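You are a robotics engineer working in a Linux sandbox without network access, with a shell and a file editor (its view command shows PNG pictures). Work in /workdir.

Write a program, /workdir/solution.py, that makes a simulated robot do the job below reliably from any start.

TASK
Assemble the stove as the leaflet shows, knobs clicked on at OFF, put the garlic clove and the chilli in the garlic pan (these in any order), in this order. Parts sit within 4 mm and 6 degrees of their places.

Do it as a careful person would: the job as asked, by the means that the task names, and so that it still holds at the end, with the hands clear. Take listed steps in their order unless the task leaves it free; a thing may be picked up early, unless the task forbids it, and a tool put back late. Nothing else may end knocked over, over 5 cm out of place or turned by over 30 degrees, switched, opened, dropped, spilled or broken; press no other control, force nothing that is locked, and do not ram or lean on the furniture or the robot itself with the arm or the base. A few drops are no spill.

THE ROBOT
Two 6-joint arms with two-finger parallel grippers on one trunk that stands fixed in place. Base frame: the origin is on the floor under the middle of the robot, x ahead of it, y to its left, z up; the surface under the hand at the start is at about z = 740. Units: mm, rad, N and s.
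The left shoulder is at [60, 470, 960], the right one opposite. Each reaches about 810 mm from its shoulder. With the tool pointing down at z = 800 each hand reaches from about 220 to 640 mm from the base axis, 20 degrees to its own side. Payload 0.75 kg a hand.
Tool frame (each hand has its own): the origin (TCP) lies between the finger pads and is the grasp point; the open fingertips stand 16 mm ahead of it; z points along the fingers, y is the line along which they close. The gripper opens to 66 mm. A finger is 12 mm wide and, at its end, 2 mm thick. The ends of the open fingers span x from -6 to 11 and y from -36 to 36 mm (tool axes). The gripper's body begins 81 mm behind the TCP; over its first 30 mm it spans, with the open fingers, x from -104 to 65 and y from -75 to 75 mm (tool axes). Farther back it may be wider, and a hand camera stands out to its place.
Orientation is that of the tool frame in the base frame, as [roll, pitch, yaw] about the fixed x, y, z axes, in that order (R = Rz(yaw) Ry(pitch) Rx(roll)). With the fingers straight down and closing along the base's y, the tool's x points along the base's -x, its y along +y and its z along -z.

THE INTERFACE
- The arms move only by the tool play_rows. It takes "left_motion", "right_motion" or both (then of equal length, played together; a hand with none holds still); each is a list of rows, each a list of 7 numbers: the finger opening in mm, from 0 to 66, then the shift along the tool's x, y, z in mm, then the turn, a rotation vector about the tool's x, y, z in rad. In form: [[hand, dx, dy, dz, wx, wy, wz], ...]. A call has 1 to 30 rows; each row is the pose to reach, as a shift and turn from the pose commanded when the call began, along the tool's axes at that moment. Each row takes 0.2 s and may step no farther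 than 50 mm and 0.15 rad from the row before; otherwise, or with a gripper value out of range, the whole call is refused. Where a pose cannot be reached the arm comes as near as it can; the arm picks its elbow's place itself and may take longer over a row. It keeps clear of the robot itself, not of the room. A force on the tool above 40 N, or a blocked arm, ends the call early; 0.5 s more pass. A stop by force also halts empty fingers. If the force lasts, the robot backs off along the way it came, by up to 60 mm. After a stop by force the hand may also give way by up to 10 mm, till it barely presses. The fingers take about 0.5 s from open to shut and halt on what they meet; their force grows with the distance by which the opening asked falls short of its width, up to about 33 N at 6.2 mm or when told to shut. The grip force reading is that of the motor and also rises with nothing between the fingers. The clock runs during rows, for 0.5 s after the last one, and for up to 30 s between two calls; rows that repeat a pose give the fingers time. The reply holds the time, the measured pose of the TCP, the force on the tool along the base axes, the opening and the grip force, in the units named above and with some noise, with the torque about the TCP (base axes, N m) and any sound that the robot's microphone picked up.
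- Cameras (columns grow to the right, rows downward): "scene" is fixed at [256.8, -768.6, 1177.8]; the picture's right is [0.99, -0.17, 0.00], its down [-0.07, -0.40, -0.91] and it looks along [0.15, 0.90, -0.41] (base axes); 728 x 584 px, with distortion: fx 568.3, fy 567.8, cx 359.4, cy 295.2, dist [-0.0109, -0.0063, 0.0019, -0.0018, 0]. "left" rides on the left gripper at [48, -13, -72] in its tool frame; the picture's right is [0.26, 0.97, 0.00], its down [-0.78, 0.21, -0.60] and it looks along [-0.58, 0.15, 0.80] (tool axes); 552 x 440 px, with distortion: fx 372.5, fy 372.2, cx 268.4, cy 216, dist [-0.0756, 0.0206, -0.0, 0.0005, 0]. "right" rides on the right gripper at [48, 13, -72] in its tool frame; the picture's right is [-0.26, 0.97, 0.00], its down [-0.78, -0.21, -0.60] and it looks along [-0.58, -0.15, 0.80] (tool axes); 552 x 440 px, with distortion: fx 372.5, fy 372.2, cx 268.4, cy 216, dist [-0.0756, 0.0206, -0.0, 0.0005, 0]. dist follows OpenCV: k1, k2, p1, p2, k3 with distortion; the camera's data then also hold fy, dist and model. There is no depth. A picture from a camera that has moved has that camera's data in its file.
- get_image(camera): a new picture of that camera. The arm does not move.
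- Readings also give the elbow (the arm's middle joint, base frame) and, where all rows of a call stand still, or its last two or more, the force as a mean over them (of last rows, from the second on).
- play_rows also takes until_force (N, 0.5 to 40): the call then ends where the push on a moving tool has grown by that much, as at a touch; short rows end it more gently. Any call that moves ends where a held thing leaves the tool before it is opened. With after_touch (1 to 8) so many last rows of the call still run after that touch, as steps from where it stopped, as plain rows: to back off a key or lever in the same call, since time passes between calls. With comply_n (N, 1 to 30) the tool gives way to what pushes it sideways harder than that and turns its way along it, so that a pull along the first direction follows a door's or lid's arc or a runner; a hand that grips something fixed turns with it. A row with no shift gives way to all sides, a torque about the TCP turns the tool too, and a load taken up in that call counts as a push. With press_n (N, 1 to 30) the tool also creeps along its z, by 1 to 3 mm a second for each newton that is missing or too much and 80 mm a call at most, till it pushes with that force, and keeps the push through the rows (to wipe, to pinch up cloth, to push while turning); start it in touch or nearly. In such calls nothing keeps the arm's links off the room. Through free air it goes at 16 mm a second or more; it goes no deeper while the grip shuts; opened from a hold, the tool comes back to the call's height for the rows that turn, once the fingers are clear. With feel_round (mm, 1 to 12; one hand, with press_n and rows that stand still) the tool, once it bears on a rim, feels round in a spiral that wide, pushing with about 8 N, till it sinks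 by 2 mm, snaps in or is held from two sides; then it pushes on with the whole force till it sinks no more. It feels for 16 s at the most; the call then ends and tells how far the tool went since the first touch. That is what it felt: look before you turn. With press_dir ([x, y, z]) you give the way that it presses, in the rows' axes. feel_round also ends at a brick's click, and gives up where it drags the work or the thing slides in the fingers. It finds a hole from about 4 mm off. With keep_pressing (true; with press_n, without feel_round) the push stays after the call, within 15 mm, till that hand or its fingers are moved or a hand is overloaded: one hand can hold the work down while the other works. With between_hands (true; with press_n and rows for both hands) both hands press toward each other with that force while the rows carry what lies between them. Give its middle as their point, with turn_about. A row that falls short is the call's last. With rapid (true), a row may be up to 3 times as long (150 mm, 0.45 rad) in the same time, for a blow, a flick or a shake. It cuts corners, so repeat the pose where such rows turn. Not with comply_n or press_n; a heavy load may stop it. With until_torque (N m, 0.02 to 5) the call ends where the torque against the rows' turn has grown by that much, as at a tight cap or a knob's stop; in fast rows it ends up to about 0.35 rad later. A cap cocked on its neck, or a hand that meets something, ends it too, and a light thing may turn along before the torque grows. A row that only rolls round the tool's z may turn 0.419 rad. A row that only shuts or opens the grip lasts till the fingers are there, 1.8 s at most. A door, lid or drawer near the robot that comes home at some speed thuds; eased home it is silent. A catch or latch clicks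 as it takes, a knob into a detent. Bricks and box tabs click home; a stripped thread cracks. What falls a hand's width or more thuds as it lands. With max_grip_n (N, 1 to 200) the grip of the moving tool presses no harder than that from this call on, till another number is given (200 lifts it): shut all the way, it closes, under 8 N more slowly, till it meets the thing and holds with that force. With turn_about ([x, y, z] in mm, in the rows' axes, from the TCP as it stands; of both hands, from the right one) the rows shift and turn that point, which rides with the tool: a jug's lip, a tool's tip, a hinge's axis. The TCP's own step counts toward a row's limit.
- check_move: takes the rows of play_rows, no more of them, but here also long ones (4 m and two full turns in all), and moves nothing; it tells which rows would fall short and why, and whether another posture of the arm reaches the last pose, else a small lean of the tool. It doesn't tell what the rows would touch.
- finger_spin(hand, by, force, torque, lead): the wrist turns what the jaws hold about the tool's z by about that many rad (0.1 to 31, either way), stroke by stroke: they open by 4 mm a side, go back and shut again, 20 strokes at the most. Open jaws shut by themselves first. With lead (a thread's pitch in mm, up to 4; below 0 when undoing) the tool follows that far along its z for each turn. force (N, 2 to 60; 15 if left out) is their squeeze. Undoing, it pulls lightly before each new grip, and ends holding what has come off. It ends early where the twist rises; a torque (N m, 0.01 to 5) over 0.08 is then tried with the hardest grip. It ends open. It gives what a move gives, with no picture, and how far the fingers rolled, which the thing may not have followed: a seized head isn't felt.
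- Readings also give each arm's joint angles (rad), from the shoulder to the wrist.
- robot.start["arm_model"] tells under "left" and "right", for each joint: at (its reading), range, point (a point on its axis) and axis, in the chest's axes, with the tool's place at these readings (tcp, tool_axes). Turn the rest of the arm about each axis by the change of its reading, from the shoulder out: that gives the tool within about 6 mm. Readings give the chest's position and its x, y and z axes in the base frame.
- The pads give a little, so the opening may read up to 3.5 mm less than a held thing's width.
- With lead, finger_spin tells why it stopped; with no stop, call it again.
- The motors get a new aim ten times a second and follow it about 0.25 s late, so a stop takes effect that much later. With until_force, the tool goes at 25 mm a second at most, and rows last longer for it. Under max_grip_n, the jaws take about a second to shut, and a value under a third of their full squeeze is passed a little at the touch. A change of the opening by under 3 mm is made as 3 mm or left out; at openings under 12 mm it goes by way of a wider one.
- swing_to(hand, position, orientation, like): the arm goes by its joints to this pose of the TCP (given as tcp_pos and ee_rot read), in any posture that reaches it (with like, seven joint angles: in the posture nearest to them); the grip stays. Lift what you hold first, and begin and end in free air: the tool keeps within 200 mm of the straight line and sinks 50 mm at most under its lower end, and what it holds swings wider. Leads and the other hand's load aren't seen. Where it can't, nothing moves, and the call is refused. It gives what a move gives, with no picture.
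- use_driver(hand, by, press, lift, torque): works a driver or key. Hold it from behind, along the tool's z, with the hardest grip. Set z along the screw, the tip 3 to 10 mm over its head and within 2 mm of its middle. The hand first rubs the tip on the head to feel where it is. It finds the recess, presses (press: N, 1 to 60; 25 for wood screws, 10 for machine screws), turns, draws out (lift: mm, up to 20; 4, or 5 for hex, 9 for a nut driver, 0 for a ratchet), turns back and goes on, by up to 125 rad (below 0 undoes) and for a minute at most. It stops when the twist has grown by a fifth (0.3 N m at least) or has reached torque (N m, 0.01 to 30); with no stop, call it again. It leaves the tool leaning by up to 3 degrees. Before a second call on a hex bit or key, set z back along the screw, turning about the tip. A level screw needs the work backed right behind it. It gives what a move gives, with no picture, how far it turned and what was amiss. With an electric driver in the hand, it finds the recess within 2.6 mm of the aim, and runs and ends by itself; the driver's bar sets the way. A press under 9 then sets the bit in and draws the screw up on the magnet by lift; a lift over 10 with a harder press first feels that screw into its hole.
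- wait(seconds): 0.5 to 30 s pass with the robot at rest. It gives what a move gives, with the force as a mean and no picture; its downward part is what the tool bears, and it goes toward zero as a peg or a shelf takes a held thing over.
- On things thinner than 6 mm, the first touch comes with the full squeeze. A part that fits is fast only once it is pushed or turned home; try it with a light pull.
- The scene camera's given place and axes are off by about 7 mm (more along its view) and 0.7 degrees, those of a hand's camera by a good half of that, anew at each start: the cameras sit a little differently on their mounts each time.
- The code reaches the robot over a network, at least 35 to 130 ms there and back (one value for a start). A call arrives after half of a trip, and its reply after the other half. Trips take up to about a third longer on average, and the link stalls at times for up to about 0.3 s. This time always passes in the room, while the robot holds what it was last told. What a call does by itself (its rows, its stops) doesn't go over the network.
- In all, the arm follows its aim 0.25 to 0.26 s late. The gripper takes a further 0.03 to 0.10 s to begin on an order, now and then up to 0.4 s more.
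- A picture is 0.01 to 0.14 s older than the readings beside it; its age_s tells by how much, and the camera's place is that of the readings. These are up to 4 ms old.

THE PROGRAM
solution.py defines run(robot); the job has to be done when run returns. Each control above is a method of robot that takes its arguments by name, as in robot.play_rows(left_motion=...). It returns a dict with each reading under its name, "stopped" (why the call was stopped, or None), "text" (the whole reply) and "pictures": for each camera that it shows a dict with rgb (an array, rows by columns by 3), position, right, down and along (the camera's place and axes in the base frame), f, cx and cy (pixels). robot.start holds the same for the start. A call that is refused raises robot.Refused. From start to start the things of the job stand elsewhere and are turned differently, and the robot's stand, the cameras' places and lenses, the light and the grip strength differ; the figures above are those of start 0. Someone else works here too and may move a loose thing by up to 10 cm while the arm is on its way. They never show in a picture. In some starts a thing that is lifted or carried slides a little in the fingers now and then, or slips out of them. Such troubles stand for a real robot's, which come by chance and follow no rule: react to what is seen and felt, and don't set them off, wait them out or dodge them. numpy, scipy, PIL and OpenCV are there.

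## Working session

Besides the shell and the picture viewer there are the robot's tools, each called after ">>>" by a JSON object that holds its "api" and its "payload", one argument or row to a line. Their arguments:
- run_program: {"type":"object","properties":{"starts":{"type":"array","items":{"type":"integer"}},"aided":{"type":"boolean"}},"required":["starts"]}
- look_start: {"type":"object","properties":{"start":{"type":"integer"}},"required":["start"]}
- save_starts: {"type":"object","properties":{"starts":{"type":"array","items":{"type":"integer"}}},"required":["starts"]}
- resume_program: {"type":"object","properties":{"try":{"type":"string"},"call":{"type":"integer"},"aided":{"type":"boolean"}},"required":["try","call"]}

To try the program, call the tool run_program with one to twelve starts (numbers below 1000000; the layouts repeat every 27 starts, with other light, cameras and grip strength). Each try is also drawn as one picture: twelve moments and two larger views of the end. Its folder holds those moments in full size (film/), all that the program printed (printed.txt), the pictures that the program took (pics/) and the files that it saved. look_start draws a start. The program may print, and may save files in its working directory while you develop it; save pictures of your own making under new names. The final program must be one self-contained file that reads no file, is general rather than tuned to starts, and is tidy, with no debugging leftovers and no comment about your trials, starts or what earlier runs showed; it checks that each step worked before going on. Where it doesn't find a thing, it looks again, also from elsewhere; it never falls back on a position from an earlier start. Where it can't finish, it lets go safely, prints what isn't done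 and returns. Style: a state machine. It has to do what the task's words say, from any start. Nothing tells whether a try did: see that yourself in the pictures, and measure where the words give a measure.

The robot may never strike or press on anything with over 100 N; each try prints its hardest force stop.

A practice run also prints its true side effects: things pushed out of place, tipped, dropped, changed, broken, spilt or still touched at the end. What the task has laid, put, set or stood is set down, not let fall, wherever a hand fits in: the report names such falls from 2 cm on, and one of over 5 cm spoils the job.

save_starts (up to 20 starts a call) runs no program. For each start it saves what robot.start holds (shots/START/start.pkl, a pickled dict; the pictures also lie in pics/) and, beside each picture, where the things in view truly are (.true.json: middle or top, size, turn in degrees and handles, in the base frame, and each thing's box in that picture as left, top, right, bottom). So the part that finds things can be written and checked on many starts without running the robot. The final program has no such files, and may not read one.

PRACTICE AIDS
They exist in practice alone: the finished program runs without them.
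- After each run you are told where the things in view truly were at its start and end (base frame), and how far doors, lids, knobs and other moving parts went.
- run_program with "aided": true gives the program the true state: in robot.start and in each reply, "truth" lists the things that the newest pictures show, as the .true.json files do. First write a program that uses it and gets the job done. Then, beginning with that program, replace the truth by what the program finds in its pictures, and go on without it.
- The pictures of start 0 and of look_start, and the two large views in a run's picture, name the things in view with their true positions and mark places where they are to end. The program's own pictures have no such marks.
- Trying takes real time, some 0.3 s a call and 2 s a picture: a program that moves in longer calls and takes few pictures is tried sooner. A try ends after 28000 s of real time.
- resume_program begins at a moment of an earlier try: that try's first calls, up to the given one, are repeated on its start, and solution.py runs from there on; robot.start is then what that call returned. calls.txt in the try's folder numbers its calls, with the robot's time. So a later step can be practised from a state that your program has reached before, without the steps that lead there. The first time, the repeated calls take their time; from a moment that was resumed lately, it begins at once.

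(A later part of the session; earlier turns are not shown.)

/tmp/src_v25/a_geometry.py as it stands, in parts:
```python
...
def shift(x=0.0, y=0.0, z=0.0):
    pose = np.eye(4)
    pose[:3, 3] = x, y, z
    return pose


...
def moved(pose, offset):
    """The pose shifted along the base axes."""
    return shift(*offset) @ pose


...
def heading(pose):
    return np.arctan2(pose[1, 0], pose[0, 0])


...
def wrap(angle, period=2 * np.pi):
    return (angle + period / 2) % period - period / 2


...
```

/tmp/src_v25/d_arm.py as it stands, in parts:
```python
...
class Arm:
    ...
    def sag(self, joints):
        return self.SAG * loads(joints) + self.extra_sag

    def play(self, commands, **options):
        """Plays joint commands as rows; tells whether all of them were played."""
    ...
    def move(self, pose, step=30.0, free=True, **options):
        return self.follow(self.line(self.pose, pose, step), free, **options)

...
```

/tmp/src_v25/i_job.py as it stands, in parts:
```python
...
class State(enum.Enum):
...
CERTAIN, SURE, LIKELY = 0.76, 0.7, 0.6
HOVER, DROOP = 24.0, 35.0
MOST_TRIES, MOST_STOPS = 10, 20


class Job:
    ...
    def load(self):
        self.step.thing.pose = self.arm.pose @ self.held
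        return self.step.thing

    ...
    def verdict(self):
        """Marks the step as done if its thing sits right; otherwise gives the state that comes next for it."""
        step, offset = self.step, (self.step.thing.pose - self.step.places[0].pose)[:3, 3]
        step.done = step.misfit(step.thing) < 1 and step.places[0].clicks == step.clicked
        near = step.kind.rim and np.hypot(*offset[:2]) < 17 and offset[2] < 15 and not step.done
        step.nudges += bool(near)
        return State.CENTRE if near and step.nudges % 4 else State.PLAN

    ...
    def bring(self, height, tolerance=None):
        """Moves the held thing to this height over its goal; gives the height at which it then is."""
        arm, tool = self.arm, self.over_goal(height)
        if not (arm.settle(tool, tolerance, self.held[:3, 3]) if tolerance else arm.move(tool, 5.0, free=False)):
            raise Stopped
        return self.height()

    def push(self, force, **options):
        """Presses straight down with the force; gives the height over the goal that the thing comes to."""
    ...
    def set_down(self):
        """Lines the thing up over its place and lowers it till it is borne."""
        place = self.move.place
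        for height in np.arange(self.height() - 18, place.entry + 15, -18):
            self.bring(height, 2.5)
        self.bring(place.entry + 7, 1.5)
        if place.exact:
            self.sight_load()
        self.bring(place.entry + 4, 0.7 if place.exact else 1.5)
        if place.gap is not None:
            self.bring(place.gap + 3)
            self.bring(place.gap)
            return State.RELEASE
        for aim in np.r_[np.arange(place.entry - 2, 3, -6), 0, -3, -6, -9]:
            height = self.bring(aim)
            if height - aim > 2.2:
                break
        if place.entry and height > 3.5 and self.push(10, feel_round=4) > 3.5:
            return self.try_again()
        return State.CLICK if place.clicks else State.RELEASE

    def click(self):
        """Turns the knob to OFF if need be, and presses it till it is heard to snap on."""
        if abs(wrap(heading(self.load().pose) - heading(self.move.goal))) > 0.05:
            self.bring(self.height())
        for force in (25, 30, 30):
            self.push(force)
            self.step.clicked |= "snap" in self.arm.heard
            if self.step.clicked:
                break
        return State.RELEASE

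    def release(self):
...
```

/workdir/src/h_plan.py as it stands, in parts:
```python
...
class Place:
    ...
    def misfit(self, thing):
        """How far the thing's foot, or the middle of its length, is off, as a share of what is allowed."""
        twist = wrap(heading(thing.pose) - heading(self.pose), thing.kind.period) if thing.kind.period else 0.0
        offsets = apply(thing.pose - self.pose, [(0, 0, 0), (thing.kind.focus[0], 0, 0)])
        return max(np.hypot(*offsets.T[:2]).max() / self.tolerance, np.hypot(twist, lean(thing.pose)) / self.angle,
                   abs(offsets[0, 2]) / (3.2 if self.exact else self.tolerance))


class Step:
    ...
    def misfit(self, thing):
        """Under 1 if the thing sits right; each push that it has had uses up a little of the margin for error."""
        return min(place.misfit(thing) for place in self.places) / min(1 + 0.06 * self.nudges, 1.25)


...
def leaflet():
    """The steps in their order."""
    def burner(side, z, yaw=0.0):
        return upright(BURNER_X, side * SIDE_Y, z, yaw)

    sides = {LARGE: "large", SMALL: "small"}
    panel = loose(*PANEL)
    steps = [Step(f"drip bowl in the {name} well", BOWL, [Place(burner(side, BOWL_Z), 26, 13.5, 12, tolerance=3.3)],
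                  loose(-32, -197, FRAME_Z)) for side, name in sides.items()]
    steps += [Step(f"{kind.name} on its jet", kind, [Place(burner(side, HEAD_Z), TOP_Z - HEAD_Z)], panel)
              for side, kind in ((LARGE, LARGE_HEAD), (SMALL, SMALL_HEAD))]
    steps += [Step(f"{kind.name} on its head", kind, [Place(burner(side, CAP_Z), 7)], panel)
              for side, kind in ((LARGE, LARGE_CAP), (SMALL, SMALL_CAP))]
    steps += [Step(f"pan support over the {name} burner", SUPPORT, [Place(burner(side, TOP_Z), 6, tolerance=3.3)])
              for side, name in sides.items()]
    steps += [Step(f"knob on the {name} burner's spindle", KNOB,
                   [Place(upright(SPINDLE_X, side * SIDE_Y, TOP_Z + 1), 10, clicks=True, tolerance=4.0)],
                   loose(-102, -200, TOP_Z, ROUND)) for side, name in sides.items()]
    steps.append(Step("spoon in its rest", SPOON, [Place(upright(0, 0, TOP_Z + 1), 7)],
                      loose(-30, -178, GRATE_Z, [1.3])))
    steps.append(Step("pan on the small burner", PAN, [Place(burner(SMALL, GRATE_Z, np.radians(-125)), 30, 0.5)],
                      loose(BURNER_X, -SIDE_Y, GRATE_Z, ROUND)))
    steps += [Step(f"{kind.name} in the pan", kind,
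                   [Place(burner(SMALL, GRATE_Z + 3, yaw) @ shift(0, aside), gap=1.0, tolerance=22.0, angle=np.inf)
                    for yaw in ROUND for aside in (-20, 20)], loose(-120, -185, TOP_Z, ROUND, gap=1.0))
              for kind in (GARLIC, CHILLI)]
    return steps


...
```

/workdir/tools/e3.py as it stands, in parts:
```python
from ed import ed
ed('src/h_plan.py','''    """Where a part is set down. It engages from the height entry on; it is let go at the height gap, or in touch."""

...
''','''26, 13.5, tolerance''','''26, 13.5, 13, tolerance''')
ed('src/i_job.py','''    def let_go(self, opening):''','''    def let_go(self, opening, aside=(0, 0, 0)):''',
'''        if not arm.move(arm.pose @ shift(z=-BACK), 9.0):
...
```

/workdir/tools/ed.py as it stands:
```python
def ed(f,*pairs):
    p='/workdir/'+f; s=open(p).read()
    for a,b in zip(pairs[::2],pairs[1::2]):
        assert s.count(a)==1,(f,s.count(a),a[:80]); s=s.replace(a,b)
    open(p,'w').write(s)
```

```bash
cd /workdir/tools; python - <<'E'
from ed import ed
ed('src/i_job.py',
'''        for aim in np.r_[np.arange(place.entry - 2, 3, -6), 0, -3, -6, -9]:
            height = self.bring(aim)
            if height - aim > 2.2:
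''','''        for aim in np.r_[np.arange(place.entry - 2, 2, -4), 0, -3, -6, -9]:
            height = self.bring(aim)
            if height - aim > (3.5 if aim > 0 else 2.2):
''',
'''        """Turns the knob to OFF if need be, and presses it till it is heard to snap on."""
        if abs(wrap(heading(self.load().pose) - heading(self.move.goal))) > 0.05:
            self.bring(self.height())
        for force in (25, 30, 30):
            self.push(force)
            self.step.clicked |= "snap" in self.arm.heard
            if self.step.clicked:
                break
        return State.RELEASE
''','''        """Turns the knob to OFF if need be, and presses it harder and harder till it is heard to snap on."""
        arm = self.arm
        if abs(wrap(heading(self.load().pose) - heading(self.move.goal))) > 0.05:
            self.bring(self.height())
        for force in CLICK_FORCES:
            if "snap" not in arm.heard:
                self.push(force)
        if "snap" not in arm.heard:
            arm.move(moved(arm.pose, (0, 0, -HARD_PRESS)), 1.5, free=False)
            arm.play([arm.joints - arm.sag(arm.joints)])
        self.step.clicked |= "snap" in arm.heard
        return State.RELEASE
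''',
'''HOVER, DROOP = 24.0, 35.0
MOST_TRIES, MOST_STOPS = 10, 20
''','''HOVER, DROOP = 24.0, 35.0
CLICK_FORCES, HARD_PRESS = (25, 30), 14.0
MOST_TRIES, MOST_STOPS = 12, 20
''',
'''        step.done = step.misfit(step.thing) < 1 and step.places[0].clicks == step.clicked
''','''        step.done = (step.misfit(step.thing) < min(1 + 0.06 * step.nudges, 1.2)
                     and step.places[0].clicks == step.clicked)
''',
'''step.nudges % 4 else''','''step.nudges % 5 else''')
ed('src/h_plan.py',
'''        """Under 1 if the thing sits right; each push that it has had uses up a little of the margin for error."""
        return min(place.misfit(thing) for place in self.places) / min(1 + 0.06 * self.nudges, 1.25)
''','''        return min(place.misfit(thing) for place in self.places)
''',
'''shift(0, aside), gap=1.0, tolerance=22.0''','''shift(0, aside), gap=4.0, tolerance=22.0''')
E
cd ..; cat > dev/weak.py <<'E'
CLICK_FORCES = (3,)
STEPS = [8, 9]
E
./build.sh trace part weak
```

```text
2075 solution.py
```

>>> {"api": "run_program", "payload": {
  "starts": [102,43,18],
  "aided": true
}}

```text
start 102: the program ran to its end; ended at 463 s after 230 calls; force stops 1, the hardest at 44 N; side effects: none; picture: runs/027_start102/film.png
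truly, at the start (base frame, mm): table stove body middle [407.0, 200.0, 780.0], turned -92.0 degrees; drip bowl middle [630.0, -194.0, 757.0], turned -93.0 degrees; large burner head middle [336.0, -131.0, 766.0], turned -93.0 degrees; large burner cap middle [428.0, -299.0, 749.0], turned -93.0 degrees; pan support middle [597.0, 580.0, 761.0], turned -92.0 degrees; drip bowl middle [458.0, -184.0, 757.0], turned -93.0 degrees; small burner head middle [663.0, -316.0, 766.0], turned -93.0 degrees; small burner cap middle [331.0, -211.0, 749.0], turned -93.0 degrees; pan support middle [389.0, 586.0, 761.0], turned -92.0 degrees; stirring spoon middle [569.0, -374.0, 757.0], turned -93.0 degrees; garlic pan middle [702.0, 163.0, 770.0], turned -95.0 degrees; stove knob middle [327.0, -286.0, 756.0], turned -68.0 degrees; stove knob middle [323.0, -351.0, 756.0], turned -133.0 degrees; garlic clove middle [498.0, -306.0, 753.0], turned -23.0 degrees; pan top [708.0, 227.0, 744.0], turned -95.0 degrees; chilli middle [584.0, -310.0, 752.0], turned 2.0 degrees
truly, at the end (base frame, mm): table stove body middle [407.0, 200.0, 780.0], turned -92.0 degrees; drip bowl middle [630.0, -194.0, 757.0], turned -93.0 degrees; large burner head middle [336.0, -131.0, 766.0], turned -93.0 degrees; large burner cap middle [428.0, -299.0, 749.0], turned -93.0 degrees; pan support middle [597.0, 580.0, 761.0], turned -92.0 degrees; drip bowl middle [458.0, -184.0, 757.0], turned -93.0 degrees; small burner head middle [663.0, -316.0, 766.0], turned -93.0 degrees; small burner cap middle [331.0, -211.0, 749.0], turned -93.0 degrees; pan support middle [389.0, 586.0, 761.0], turned -92.0 degrees; stirring spoon middle [569.0, -374.0, 757.0], turned -93.0 degrees; garlic pan middle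 [702.0, 163.0, 770.0], turned -95.0 degrees; stove knob middle [298.0, 75.0, 824.0], turned -98.0 degrees; stove knob middle [308.0, 334.0, 823.0], turned -92.0 degrees; garlic clove middle [498.0, -306.0, 753.0], turned -23.0 degrees; pan top [708.0, 227.0, 744.0], turned -95.0 degrees; chilli middle [584.0, -310.0, 752.0], turned 2.0 degrees
Not done: knob on the small burner's spindle

start 43: the program ran to its end; ended at 522 s after 231 calls; force stops 0; side effects: none; picture: runs/027_start43/film.png
truly, at the start (base frame, mm): table stove body middle [409.0, 231.0, 780.0], turned -89.0 degrees; drip bowl middle [580.0, -125.0, 757.0], turned -90.0 degrees; large burner head middle [283.0, -80.0, 766.0], turned -90.0 degrees; large burner cap middle [385.0, -242.0, 749.0], turned -90.0 degrees; pan support middle [548.0, 637.0, 761.0], turned -86.0 degrees; drip bowl middle [408.0, -125.0, 757.0], turned -90.0 degrees; small burner head middle [620.0, -245.0, 766.0], turned -90.0 degrees; small burner cap middle [283.0, -160.0, 749.0], turned -90.0 degrees; pan support middle [340.0, 622.0, 761.0], turned -86.0 degrees; stirring spoon middle [531.0, -308.0, 757.0], turned -90.0 degrees; garlic pan middle [663.0, 149.0, 770.0], turned -88.0 degrees; stove knob middle [283.0, -235.0, 756.0], turned -65.0 degrees; stove knob middle [283.0, -300.0, 756.0], turned -130.0 degrees; garlic clove middle [456.0, -245.0, 753.0], turned -20.0 degrees; pan top [660.0, 213.0, 744.0], turned -88.0 degrees; chilli middle [541.0, -244.0, 752.0], turned 5.0 degrees
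truly, at the end (base frame, mm): table stove body middle [409.0, 231.0, 780.0], turned -89.0 degrees; drip bowl middle [580.0, -125.0, 757.0], turned -90.0 degrees; large burner head middle [283.0, -80.0, 766.0], turned -90.0 degrees; large burner cap middle [385.0, -242.0, 749.0], turned -90.0 degrees; pan support middle [548.0, 637.0, 761.0], turned -86.0 degrees; drip bowl middle [408.0, -125.0, 757.0], turned -90.0 degrees; small burner head middle [620.0, -245.0, 766.0], turned -90.0 degrees; small burner cap middle [283.0, -160.0, 749.0], turned -90.0 degrees; pan support middle [340.0, 622.0, 761.0], turned -86.0 degrees; stirring spoon middle [531.0, -308.0, 757.0], turned -90.0 degrees; garlic pan middle [663.0, 149.0, 770.0], turned -88.0 degrees; stove knob middle [303.0, 360.0, 823.0], turned -89.0 degrees; stove knob middle [306.0, 100.0, 824.0], turned -93.0 degrees; garlic clove middle [456.0, -245.0, 753.0], turned -20.0 degrees; chilli middle [541.0, -244.0, 752.0], turned 5.0 degrees; dishcloth middle [364.0, -553.0, 753.0], its own corners [[505.0, -520.0, 741.0], [444.0, -665.0, 741.0], [248.0, -548.0, 741.0], [300.0, -392.0, 741.0]], 41% lying open
Not done: knob on the small burner's spindle

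start 18: the program ran to its end; ended at 509 s after 229 calls; force stops 1, the hardest at 43 N; side effects: none; picture: runs/027_start18/film.png
truly, at the start (base frame, mm): table stove body middle [373.0, 140.0, 780.0], turned -84.0 degrees; drip bowl middle [580.0, -225.0, 757.0], turned -90.0 degrees; large burner head middle [283.0, -180.0, 766.0], turned -90.0 degrees; large burner cap middle [385.0, -342.0, 749.0], turned -90.0 degrees; pan support middle [561.0, 532.0, 761.0], turned -93.0 degrees; drip bowl middle [408.0, -225.0, 757.0], turned -90.0 degrees; small burner head middle [620.0, -345.0, 766.0], turned -90.0 degrees; small burner cap middle [283.0, -260.0, 749.0], turned -90.0 degrees; pan support middle [353.0, 543.0, 761.0], turned -93.0 degrees; stirring spoon middle [531.0, -408.0, 757.0], turned -90.0 degrees; garlic pan middle [663.0, 57.0, 770.0], turned -92.0 degrees; stove knob middle [283.0, -335.0, 756.0], turned -65.0 degrees; stove knob middle [283.0, -400.0, 756.0], turned -130.0 degrees; garlic clove middle [456.0, -345.0, 753.0], turned -20.0 degrees; pan top [665.0, 121.0, 744.0], turned -92.0 degrees; chilli middle [541.0, -344.0, 752.0], turned 5.0 degrees
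truly, at the end (base frame, mm): table stove body middle [373.0, 140.0, 780.0], turned -84.0 degrees; drip bowl middle [580.0, -225.0, 757.0], turned -90.0 degrees; large burner head middle [283.0, -180.0, 766.0], turned -90.0 degrees; large burner cap middle [385.0, -342.0, 749.0], turned -90.0 degrees; pan support middle [561.0, 532.0, 761.0], turned -93.0 degrees; drip bowl middle [408.0, -225.0, 757.0], turned -90.0 degrees; small burner head middle [620.0, -345.0, 766.0], turned -90.0 degrees; small burner cap middle [283.0, -260.0, 749.0], turned -90.0 degrees; pan support middle [353.0, 543.0, 761.0], turned -93.0 degrees; stirring spoon middle [531.0, -408.0, 757.0], turned -90.0 degrees; garlic pan middle [663.0, 57.0, 770.0], turned -92.0 degrees; stove knob middle [283.0, -1.0, 824.0], turned -81.0 degrees; stove knob middle [256.0, 258.0, 823.0], turned -84.0 degrees; garlic clove middle [456.0, -345.0, 753.0], turned -20.0 degrees; chilli middle [541.0, -344.0, 752.0], turned 5.0 degrees; grate tray middle [457.0, 538.0, 746.0], turned -93.0 degrees
Not done: knob on the small burner's spindle
```

```bash
cd /workdir; ls; ls runs | tail -20; cat build.sh; cat dev/weak.py dev/part.py; wc -l src/*.py
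```

```text
body.py
body1.py
body2.py
build.sh
dev
pics
runs
shots
solution.py
src
start0
tools
view
021_start8
022_start13
022_start2
022_start7
023_start11
023_start12
023_start14
023_start16
024_start17
024_start19
024_start23
025_start100
025_start101
026_start101
026_start102
026_start103
026_start104
027_start102
027_start18
027_start43
#!/bin/bash
cd /workdir; cat src/*.py > solution.py
if [ -n "$1" ]; then cat dev/log.py >> solution.py; for f in "$@"; do cat dev/$f.py >> solution.py; done; fi
python3 -c "
import os,tempfile; src=open('solution.py').read(); os.chdir(tempfile.mkdtemp()); exec(compile(src,'solution.py','exec'))" && wc -l solution.py
CLICK_FORCES = (3,)
STEPS = [8, 9]
MOST_TRIES = 4
def _missing(self):
    kinds = [step.kind for step in leaflet()]
    known = [thing.kind for thing in self.scene.things if thing.headed]
    return [kind for kind in dict.fromkeys(kinds) if known.count(kind) < kinds.count(kind)]
Job.missing = _missing
def tweak(job): job.steps = [job.steps[k] for k in STEPS]
STEPS = [0, 1, 7, 11]
  146 src/a_geometry.py
  315 src/b_vision.py
   66 src/c_stove.py
  205 src/d_arm.py
  309 src/e_parts.py
  121 src/f_scene.py
   63 src/g_setup.py
  231 src/h_plan.py
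  491 src/i_job.py
 1947 total
```

```bash
cd /workdir; cat src/i_job.py
```

```text
# ---------------------------------------------------------------- the job

class State(enum.Enum):
    (CALIBRATE, SURVEY, PLAN, SEEK, APPROACH, GRASP, CARRY, SET_DOWN, CLICK, RELEASE, CHECK, CENTRE, RECOVER, REVIEW,
     FINISH) = range(15)


class Stopped(Exception):
    """A move in free air was cut short."""


SURVEY_SPOTS = {"right": [(-110, -370), (-110, -520), (30, -530), (30, -380), (170, -380), (170, -530)],
                "left": [(0, 380), (200, 380), (280, 0), (280, -170)]}
TRAY_KINDS = (BOWL, LARGE_HEAD, SMALL_HEAD, LARGE_CAP, SMALL_CAP, KNOB, SPOON, GARLIC, CHILLI)
HUNTING_GROUND = box_points(np.arange(-160, 330, 160), np.arange(-720, 600, 160), [TABLE_Z])
CERTAIN, SURE, LIKELY = 0.76, 0.7, 0.6
HOVER, DROOP = 24.0, 35.0
CLICK_FORCES, HARD_PRESS = (25, 30), 14.0
MOST_TRIES, MOST_STOPS = 12, 20


class Job:
    """The state machine: each state is a method that returns the next state."""

    def __init__(self, robot):
        self.robot = robot
        self.arms = [Arm(robot, "left"), Arm(robot, "right")]
        self.scene = Scene()
        self.steps = leaflet()
        self.arm = self.step = self.move = self.held = self.source = None
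        self.surveys = self.stops = self.setbacks = 0

    def run(self):
        state = State.CALIBRATE
        while state:
            try:
                state = getattr(self, state.name.lower())()
            except (Stopped, self.robot.Refused):
                state = State.RECOVER if state not in (State.CALIBRATE, State.FINISH) else None
        undone = [step.name for step in self.steps if not step.done]
        print("Not done: " + "; ".join(undone) if undone else "All done.")

    # ---- moving and looking

    def park(self):
        arm = self.arm
        if arm:
            home = arm.calibration.foot @ upright(330, -arm.mirror * 430, 950) @ DOWN
            self.travel(arm, home)
            self.arm = None

    def travel(self, arm, goal):
        """Brings the arm to the goal, the other one being out of the way."""
        if self.arm is not arm:
            self.park()
            self.arm = arm
        arm.synchronise()
        arm.drift = np.eye(4)
        load = self.load() if self.held is not None else None
        if not arm.follow(route(arm, self.scene, goal, load, 22 + 12 * self.setbacks)):
            raise Stopped

    def load(self):
        self.step.thing.pose = self.arm.pose @ self.held
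        return self.step.thing

    def look(self, corrected=True):
        """A view from the working arm, whose own pose may be corrected by the stove where that shows."""
        arm = self.arm
        view = arm.view(arm.picture(), arm.joints)
        if self.held is not None:
            self.load()
        near = np.linalg.norm(LETTERING.points - view.pose[:3, 3], axis=1) < 190
        match = self.bare(view).locate(STOVE + LETTERING[near], (0.8, 0.8, 0.6, 0.003, 0.003, 0.003), (6, 4, 2.5, 2))
        if corrected and match.visible.sum() > 25 and match.found > 0.75:
            arm.drift = match.pose @ inverse(view.pose) @ arm.drift
            view.pose = match.pose
        return view

    def bare(self, view):
        """The view without the things that lie on the stove or above it."""
        return view.without(hull for thing in self.scene.things if thing.pose[2, 3] > TRAY_Z + 25
                            for hull in thing.hulls())

    def relocate(self):
        """Looks whether the stove has been shifted; if so the frame follows it, and True is given."""
        views = [self.look_at((x, y, TOP_Z), 260, swing, self.arms[:1], False)
                 for x, y, swing in ((-80, -160, 0.0), (-80, 170, 0.0), (80, -170, 0.6), (80, 170, 0.6))]
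        match = fit([self.bare(view) for view in views if view], STOVE, np.eye(4), (8, 8, 1e-3, 1e-5, 1e-5, 0.03),
                    (30, 18, 10, 5, 2.5))
        if match.found < 0.65 or np.abs(apply(match.pose, OUTLINE.points) - OUTLINE.points).max() < 1.5:
            return False
        back = inverse(match.pose)
        for arm in self.arms:
            arm.calibration.start_from(back @ arm.calibration.origin)
        self.scene.to_base = self.scene.to_base @ match.pose
        for thing in self.scene.things:
            if thing.pose[2, 3] < TRAY_Z + 25 or thing is self.step.thing:
                thing.pose = back @ thing.pose
        return True

    def look_at(self, target, distance, swing=0.0, arms=None, corrected=True, exposed=False):
        """A view of the target from whichever arm can take it, or None."""
        for arm in arms or sorted(self.arms, key=lambda arm: np.linalg.norm(arm.shoulder - target)):
            pose = viewpoint(arm, self.scene, np.array(target, float), distance, swing, exposed=exposed)
            if pose is not None:
                arm.opening = OPEN
                self.travel(arm, pose)
                return self.look(corrected)
        return None

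    def note_things(self, view, kinds, centre, radius):
        """Adds to the scene what the view shows of these kinds, standing on the table or on the stove."""
        for kind in kinds:
            for level in kind.levels:
                for thing in kind.candidates(view, (centre[0], centre[1], level), radius):
                    if thing.merit > LIKELY and abs(self.scene.floor(thing.pose[:3, 3]) - level) < 15:
                        self.scene.add(thing)

    def missing(self):
        """The kinds of which fewer things are known than the job needs."""
        kinds = [step.kind for step in self.steps]
        known = [thing.kind.name for thing in self.scene.things if thing.headed]
        return [kind for kind in dict.fromkeys(kinds) if known.count(kind.name) < kinds.count(kind)]

    def guesses(self, view, centre, radius):
        """What in the view may be the step's thing, in any of its guises; the best first."""
        things = [thing for guise in self.step.kind.guises for thing in guise.candidates(view, centre, radius)]
        return sorted((thing for thing in things if thing.merit > 0.55 and self.scene.admits(thing)),
                      key=Thing.rank, reverse=True)

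    def examine(self, guess):
        """The thing that close looks from three sides show where it was guessed to be, or None."""
        centre = np.r_[guess.middle()[:2], guess.bottom()]
        target = apply(guess.pose, guess.kind.focus)
        views = [self.look_at(target, 190 + guess.kind.radius / 2, swing, exposed=True) for swing in (0.0, 1.1, -1.1)]
        views, things = list(filter(None, views)), []
        for view in views:
            guesses = self.guesses(view, centre, 25) + [guess]
            for guise in self.step.kind.guises:
                things += [guise.confirm(each.pose, view, views)
                           for each in [each for each in guesses if each.kind is guise][:2]]
        return max((thing for thing in things if thing.merit > CERTAIN and thing.headed and self.scene.admits(thing)),
                   key=Thing.rank, default=None)

    def verdict(self):
        """Marks the step as done if its thing sits right; otherwise gives the state that comes next for it."""
        step, offset = self.step, (self.step.thing.pose - self.step.places[0].pose)[:3, 3]
        step.done = (step.misfit(step.thing) < min(1 + 0.06 * step.nudges, 1.2)
                     and step.places[0].clicks == step.clicked)
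        near = step.kind.rim and np.hypot(*offset[:2]) < 17 and offset[2] < 15 and not step.done
        step.nudges += bool(near)
        return State.CENTRE if near and step.nudges % 5 else State.PLAN

    def track(self, view, thing, tilt=0.01):
        """The thing as this view shows it near its known pose, or None."""
        kind, tilt = thing.kind, max(tilt, thing.kind.sway / 3)
        spread = (2.5, 2.5, 1.5, tilt, tilt, min(0.1, 3 / kind.radius) if kind.period else 1e-4)
        sights = [kind.near(view, thing.pose, thing.pose, spread, 40)]
        if (sights[0].merit < 0.85 or not sights[0].headed) and lean(thing.pose) < 0.15:
            sights += kind.candidates(view, thing.pose[:3, 3], 25)
        best = max(sights, key=Thing.rank)
        return best if best.merit > LIKELY and best.headed else None

    def inspect(self, step):
        """Measures where the step's thing lies, from two sides unless it is plainly right; tells whether it showed."""
        thing, kind, views = step.thing, step.kind, []
        tilt = 0.01 if kind.period else 0.04
        for swing in (0.0, 0.9, -0.9, 1.8):
            view = self.look_at(apply(thing.pose, kind.focus), 190 + kind.radius / 2, swing, self.arms)
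            sight = view and self.track(view, thing, tilt)
            if sight:
                views = [view] + views * bool(np.linalg.norm((sight.pose - thing.pose)[:3, 3]) < 8)
                thing.pose = kind.refine(views, sight.pose, (2, 2, 2, tilt, tilt, 0.03)).pose if views[1:] else sight.pose
                if len(views) == 2 or step.misfit(thing) < 0.7:
                    break
        return bool(views)

    # ---- handling

    def sight_load(self):
        """Measures how the thing lies in the fingers, if it shows there."""
        view, kind, tool = self.look(), self.step.thing.kind, self.arm.pose
        pose, spread = tool @ self.held, (2.5, 1, 2, 0.012, 0.05, 0.015)
        if kind.hang:
            spread = (2, 1.5, 2.5, 0.04, 0.06, 0.04)
            pose = max((kind.near(view, tool, tool @ self.move.drooping(self.held, droop), spread, 10)
                        for droop in np.arange(0, kind.hang - slope_of(self.move.grasp) + 0.5, 0.07)), key=Thing.rank).pose
        sight = kind.near(view, tool, pose, spread)
        if sight.merit > (LIKELY if kind.hang else SURE):
            self.held = inverse(tool) @ sight.pose

    def holding(self):
        return self.arm.opening == 0 and self.arm.width > max(0.8, self.step.thing.kind.width - 8)

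    def resting(self):
        """The held thing's pose in the tool frame once its place bears it; one that hangs is levelled by that."""
        return self.move.drooping(self.held, 0.0) if self.step.kind.hang else self.held

    def over_goal(self, height):
        """The tool's pose that far over its last one; a hanging thing is kept with its heel over the heel's place."""
        move, heel, offset = self.move, self.step.kind.heel, np.array([0.0, 0.0, height])
        if heel:
            heel = move.across * heel[0] + [0, 0, heel[1]]
            droop = max(0.0, min(height / np.linalg.norm(move.pivot - heel), move.droop(self.held)))
            offset[:2] = (move.goal[:3, :3] @ (apply(rocked(heel, move.across, droop), move.pivot) - move.pivot))[:2]
        return moved(move.goal, offset) @ inverse(self.resting())

    def height(self):
        return (self.arm.pose @ self.resting())[2, 3] - self.move.goal[2, 3]

    def bring(self, height, tolerance=None):
        """Moves the held thing to this height over its goal; gives the height at which it then is."""
        arm, tool = self.arm, self.over_goal(height)
        if not (arm.settle(tool, tolerance, self.held[:3, 3]) if tolerance else arm.move(tool, 5.0, free=False)):
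            raise Stopped
        return self.height()

    def push(self, force, **options):
        """Presses straight down with the force; gives the height over the goal that the thing comes to."""
        arm = self.arm
        down = arm.pose[:3, :3].T @ [0, 0, -1]
        arm.play([arm.command] * 10, press_n=force, press_dir=down.tolist(), max_grip_n=200, **options)
        height = self.height()
        arm.synchronise()
        return height

    def let_go(self, opening, overlap=0.0):
        """Opens the fingers and draws them clear; they go on opening while one of them lies under the thing."""
        arm = self.arm
        arm.synchronise()
        arm.grip(opening)
        self.held, start = None, arm.pose
        for back in np.arange(3, overlap + 1, 3):
            arm.opening = opening + 2 * back
            arm.move(start @ shift(z=-back), free=False)
        if not arm.move(start @ shift(z=-BACK), 9.0):
            raise Stopped

    def try_again(self):
        """Carries the held thing to its goal anew or, if that keeps failing, back to where it was taken."""
        self.setbacks += 1
        if self.setbacks == 3:
            self.move.place, self.move.goal = Place(self.source, tolerance=np.inf), self.source
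        return State.CARRY if self.setbacks < 6 else State.FINISH

    # ---- the states

    def calibrate(self):
        """Finds the stove and fits both arms' errors to pictures of it."""
        left, right = self.arms
        shots = {arm: [(self.robot.start["pictures"][arm.side], arm.joints)] for arm in self.arms}
        for arm in self.arms:
            arm.synchronise()
        right.move(shift(330, -330, 1000) @ DOWN)
        for count, (x, y) in enumerate(itertools.product((400, 300, 520), (150, 330))):
            left.move(aimed(left, np.array([x, y, TOP_Z]), 320, 0.4, -0.2))
            shots[left].append((left.picture(), left.joints))
            stove = find_stove([left.view(*shot) for shot in shots[left]]) if count else None
            if stove is not None:
                break
        else:
            return State.FINISH
        origin, self.scene.to_base = inverse(stove), stove
        for arm in self.arms:
            arm.calibration.start_from(origin)
            for (x, y), distance, swing, pitch in CALIBRATION_VIEWS[arm.side]:
                pose = viewpoint(arm, self.scene, np.array([x, y, TOP_Z]), distance, swing, pitch)
                if pose is not None:
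                    self.travel(arm, pose)
                    shots[arm].append((arm.picture(), arm.joints))
            if calibrate(arm, shots[arm]) < 4:
                return State.FINISH
            origin = arm.calibration.foot
        return State.SURVEY

    def survey(self):
        """Looks over the table round the stove for the things that are missing, each time from other places."""
        swing, scale = (0.0, 0.5, -0.5, 0.9)[self.surveys % 4], 1 + 0.12 * (self.surveys % 3)
        self.surveys += 1
        wanted = self.missing()
        for arm in self.arms[::-1]:
            kinds = [kind for kind in wanted if (kind in TRAY_KINDS) == (arm.side == "right") or self.surveys > 2]
            for x, y in SURVEY_SPOTS[arm.side] if kinds else ():
                view = self.look_at((x * scale, y * scale, TRAY_Z), 280 * scale, swing, [arm])
                if view:
                    self.note_things(view, kinds, (x * scale, y * scale), 190)
        return State.SURVEY if self.missing() and self.surveys < 3 else State.PLAN

    def plan(self):
        """Chooses the thing, the arm and the grasp for the first step that isn't done."""
        step = self.step = next((step for step in self.steps if not step.done), None)
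        if step is None or not step.reviewed:
            return State.REVIEW
        step.tries += 1
        if step.tries > MOST_TRIES:
            return State.FINISH
        wanted = sum(other.kind is step.kind and not other.done for other in self.steps)
        free = [thing for thing in self.scene.things if thing.kind is step.kind and thing.step is None]
        choice = [step.thing] if step.thing else sorted(free, key=Thing.rank)[-wanted:]
        if not choice:
            return State.SURVEY
        moves = {thing: plan(self.arms, self.scene, step, thing) for thing in choice if thing.headed}
        step.thing = min(choice, key=lambda thing: moves[thing].cost if moves.get(thing) else np.inf)
        step.thing.step, self.move = step, moves.get(step.thing)
        return State.APPROACH if self.move else State.SEEK

    def seek(self):
        """Looks for the step's thing, whichever way it lies: round its last place first, then farther and farther."""
        step, lost = self.step, self.step.thing
        self.scene.things.remove(lost)
        last, refuted = lost.middle(), []
        grid = sorted(HUNTING_GROUND, key=lambda spot: np.linalg.norm((spot - last)[:2]))
        for count, spot in enumerate([last] * 3 + grid[:14] + [last] * 2):
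            view = self.look_at((spot[0], spot[1], self.scene.floor(spot)), 260 + step.kind.radius / 2,
                                (0, 1.1, -1.1, 0.5, -0.5)[(count + step.tries - 1) % 5])
            levels = {*step.kind.levels, step.places[0].pose[2, 3]} if view else ()
            guesses = [guess for level in levels for guess in self.guesses(view, (spot[0], spot[1], level), 130)]
            for guess in sorted(guesses, key=Thing.rank, reverse=True)[:3]:
                if all(np.linalg.norm(guess.middle() - other.middle()) > 25 for other in refuted):
                    refuted.append(guess)
                    thing = self.examine(guess)
                    if thing:
                        step.thing, thing.step = thing, step
                        self.scene.things.append(thing)
                        step.confirmed = np.linalg.norm(thing.middle() - last) < 4
                        return self.verdict()
        return State.FINISH

    def approach(self):
        """Brings the open fingers before the thing and looks whether it is still there."""
        step, arm, thing = self.step, self.move.arm, self.step.thing
        step.picks.append((arm, thing.pose @ self.move.pick))
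        arm.opening = thing.kind.opening(self.move.twist)
        self.travel(arm, thing.pose @ self.move.pick @ shift(z=-BACK))
        sight = self.track(self.look(), thing) or step.confirmed and thing
        step.confirmed = False
        if not sight:
            return State.SEEK
        change = apply(sight.pose, thing.kind.corners) - apply(thing.pose, thing.kind.corners)
        thing.pose = sight.pose
        return State.GRASP if np.linalg.norm(change, axis=1).max() < 14 else State.PLAN

    def grasp(self):
        arm, thing, place = self.arm, self.step.thing, self.move.place
        tool, gape = thing.pose @ self.move.pick, arm.opening
        if not (arm.settle(tool @ shift(z=-24), 1.5) and arm.move(tool, 6.0, free=False)):
            raise Stopped
        if np.linalg.norm(arm.pose[:3, 3] - tool[:3, 3]) > 1.2:
            arm.move(tool, 6.0, free=False)
        before = arm.pose
        arm.grip(0, thing.kind.force)
        thing.pose = thing.pose @ turn(z=self.move.twist)
        if not self.holding() or arm.width > thing.kind.width + 6:
            self.let_go(gape)
            return State.PLAN
        self.held = inverse(before if thing.kind.hang else arm.pose) @ thing.pose
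        self.held[1, 3] = inverse(self.move.grasp)[1, 3]
        self.source, self.setbacks, arm.heard = thing.pose, 0, ""
        if abs(thing.pose[2, 3] - TRAY_Z) < 3 and lean(thing.pose) < 0.05:
            self.scene.vacated.append(thing.pose[:3, 3])
        on_spindle = place.clicks and np.linalg.norm(thing.pose[:3, 3] - place.pose[:3, 3]) < 6
        return State.CLICK if on_spindle else State.CARRY

    def carry(self):
        arm = self.arm
        if not arm.move(moved(arm.pose, (0, 0, 20)), 5.0):
            raise Stopped
        if self.step.kind.hang:
            self.held = self.move.drooping(self.held, self.step.kind.hang - slope_of(self.move.grasp))
        self.travel(arm, self.over_goal(self.move.place.entry + HOVER + DROOP * bool(self.step.kind.hang)))
        self.sight_load()
        return State.SET_DOWN if self.holding() else State.RECOVER

    def set_down(self):
        """Lines the thing up over its place and lowers it till it is borne."""
        place = self.move.place
        for height in np.arange(self.height() - 18, place.entry + 15, -18):
            self.bring(height, 2.5)
        self.bring(place.entry + 7, 1.5)
        if place.exact:
            self.sight_load()
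        self.bring(place.entry + 4, 0.7 if place.exact else 1.5)
        if place.gap is not None:
            self.bring(place.gap + 3)
            self.bring(place.gap)
            return State.RELEASE
        for aim in np.r_[np.arange(place.entry - 2, 2, -4), 0, -3, -6, -9]:
            height = self.bring(aim)
            if height - aim > (3.5 if aim > 0 else 2.2):
                break
        if place.entry and height > 3.5 and self.push(10, feel_round=4) > 3.5:
            return self.try_again()
        return State.CLICK if place.clicks else State.RELEASE

    def click(self):
        """Turns the knob to OFF if need be, and presses it harder and harder till it is heard to snap on."""
        arm = self.arm
        if abs(wrap(heading(self.load().pose) - heading(self.move.goal))) > 0.05:
            self.bring(self.height())
        for force in CLICK_FORCES:
            if "snap" not in arm.heard:
                self.push(force)
        if "snap" not in arm.heard:
            arm.move(moved(arm.pose, (0, 0, -HARD_PRESS)), 1.5, free=False)
            arm.play([arm.joints - arm.sag(arm.joints)])
        self.step.clicked |= "snap" in arm.heard
        return State.RELEASE

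    def release(self):
        thing, pose = self.step.thing, self.arm.pose @ self.resting()
        thing.pose = pose if thing.kind.waist else upright(*pose[:2, 3], self.move.goal[2, 3], heading(pose))
        self.let_go(thing.kind.gape, self.move.place.overlap)
        self.setbacks = 0
        if thing.kind.waist:
            return State.SEEK
        return State.CHECK if self.move.place in self.step.places else State.PLAN

    def check(self):
        """Looks whether the thing sits in its place."""
        if not self.inspect(self.step):
            return State.SEEK
        return State.CHECK if self.step.misfit(self.step.thing) >= 1 and self.relocate() else self.verdict()

    def centre(self):
        """Pushes a drip bowl or the pan home with the pad of an open finger."""
        step, arm = self.step, self.arms[0]
        step.tries += 1
        push = best_push(arm, self.scene, step.thing, step.places[0].pose)
        if push is None or step.tries > MOST_TRIES:
            return State.PLAN
        start, end, way = push
        arm.opening = PUSH_GAPE
        self.travel(arm, start @ shift(z=-BACK))
        if not arm.settle(start @ shift(z=-18), 1.0):
            raise Stopped
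        arm.move(start, 5.0, free=False)
        extra = 0.0
        for _ in range(4):
            arm.move(moved(end, extra * way), 2.0, free=False)
            lack = (apply(end, TIPS_Z * UP) - apply(arm.pose, TIPS_Z * UP)) @ way
            extra = min(extra + lack, 6.0)
            if lack < 0.5:
                break
        arm.synchronise()
        arm.move(moved(arm.pose, -4 * way), free=False)
        arm.move(arm.pose @ shift(z=-BACK), 9.0)
        step.thing.pose = step.places[0].pose.copy()
        return State.CHECK

    def recover(self):
        """After a stop: a thing still held is carried anew, a lost one is sought."""
        self.stops += 1
        if self.stops > MOST_STOPS:
            return State.FINISH
        if self.held is not None and self.holding():
            return self.try_again()
        lost = self.held is not None and self.load()
        self.setbacks = 0 if lost else min(self.setbacks + 1, 3)
        self.let_go(lost.kind.gape if lost else self.arm.opening)
        if not lost:
            self.relocate()
        return State.SEEK if lost else State.PLAN

    def review(self):
        """Looks again at the open parts that the coming step covers, or at last at all; a shifted one is done anew."""
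        coming, done = self.step, [step for step in self.steps if step.done]
        for step in done:
            if (not coming or coming.covers(step)) and not any(other.covers(step) for other in done):
                self.step, seen = step, self.inspect(step)
                if not seen or step.misfit(step.thing) > 1.25:
                    step.done, step.tries = False, step.tries + 1
                    return State.CHECK if step.tries <= MOST_TRIES else State.FINISH
        if coming:
            coming.reviewed = True
        return State.PLAN if coming else State.FINISH

    def finish(self):
        """Lowers a thing still held till it touches, lets go and takes the hand away."""
        if self.held is not None:
            drop = TABLE_Z - self.load().pose[2, 3]
            self.arm.move(moved(self.arm.pose, (0, 0, drop)), 5.0, free=False, until_force=8)
            self.let_go(self.step.thing.kind.gape)
        self.park()
        return None


def run(robot):
    Job(robot).run()
```

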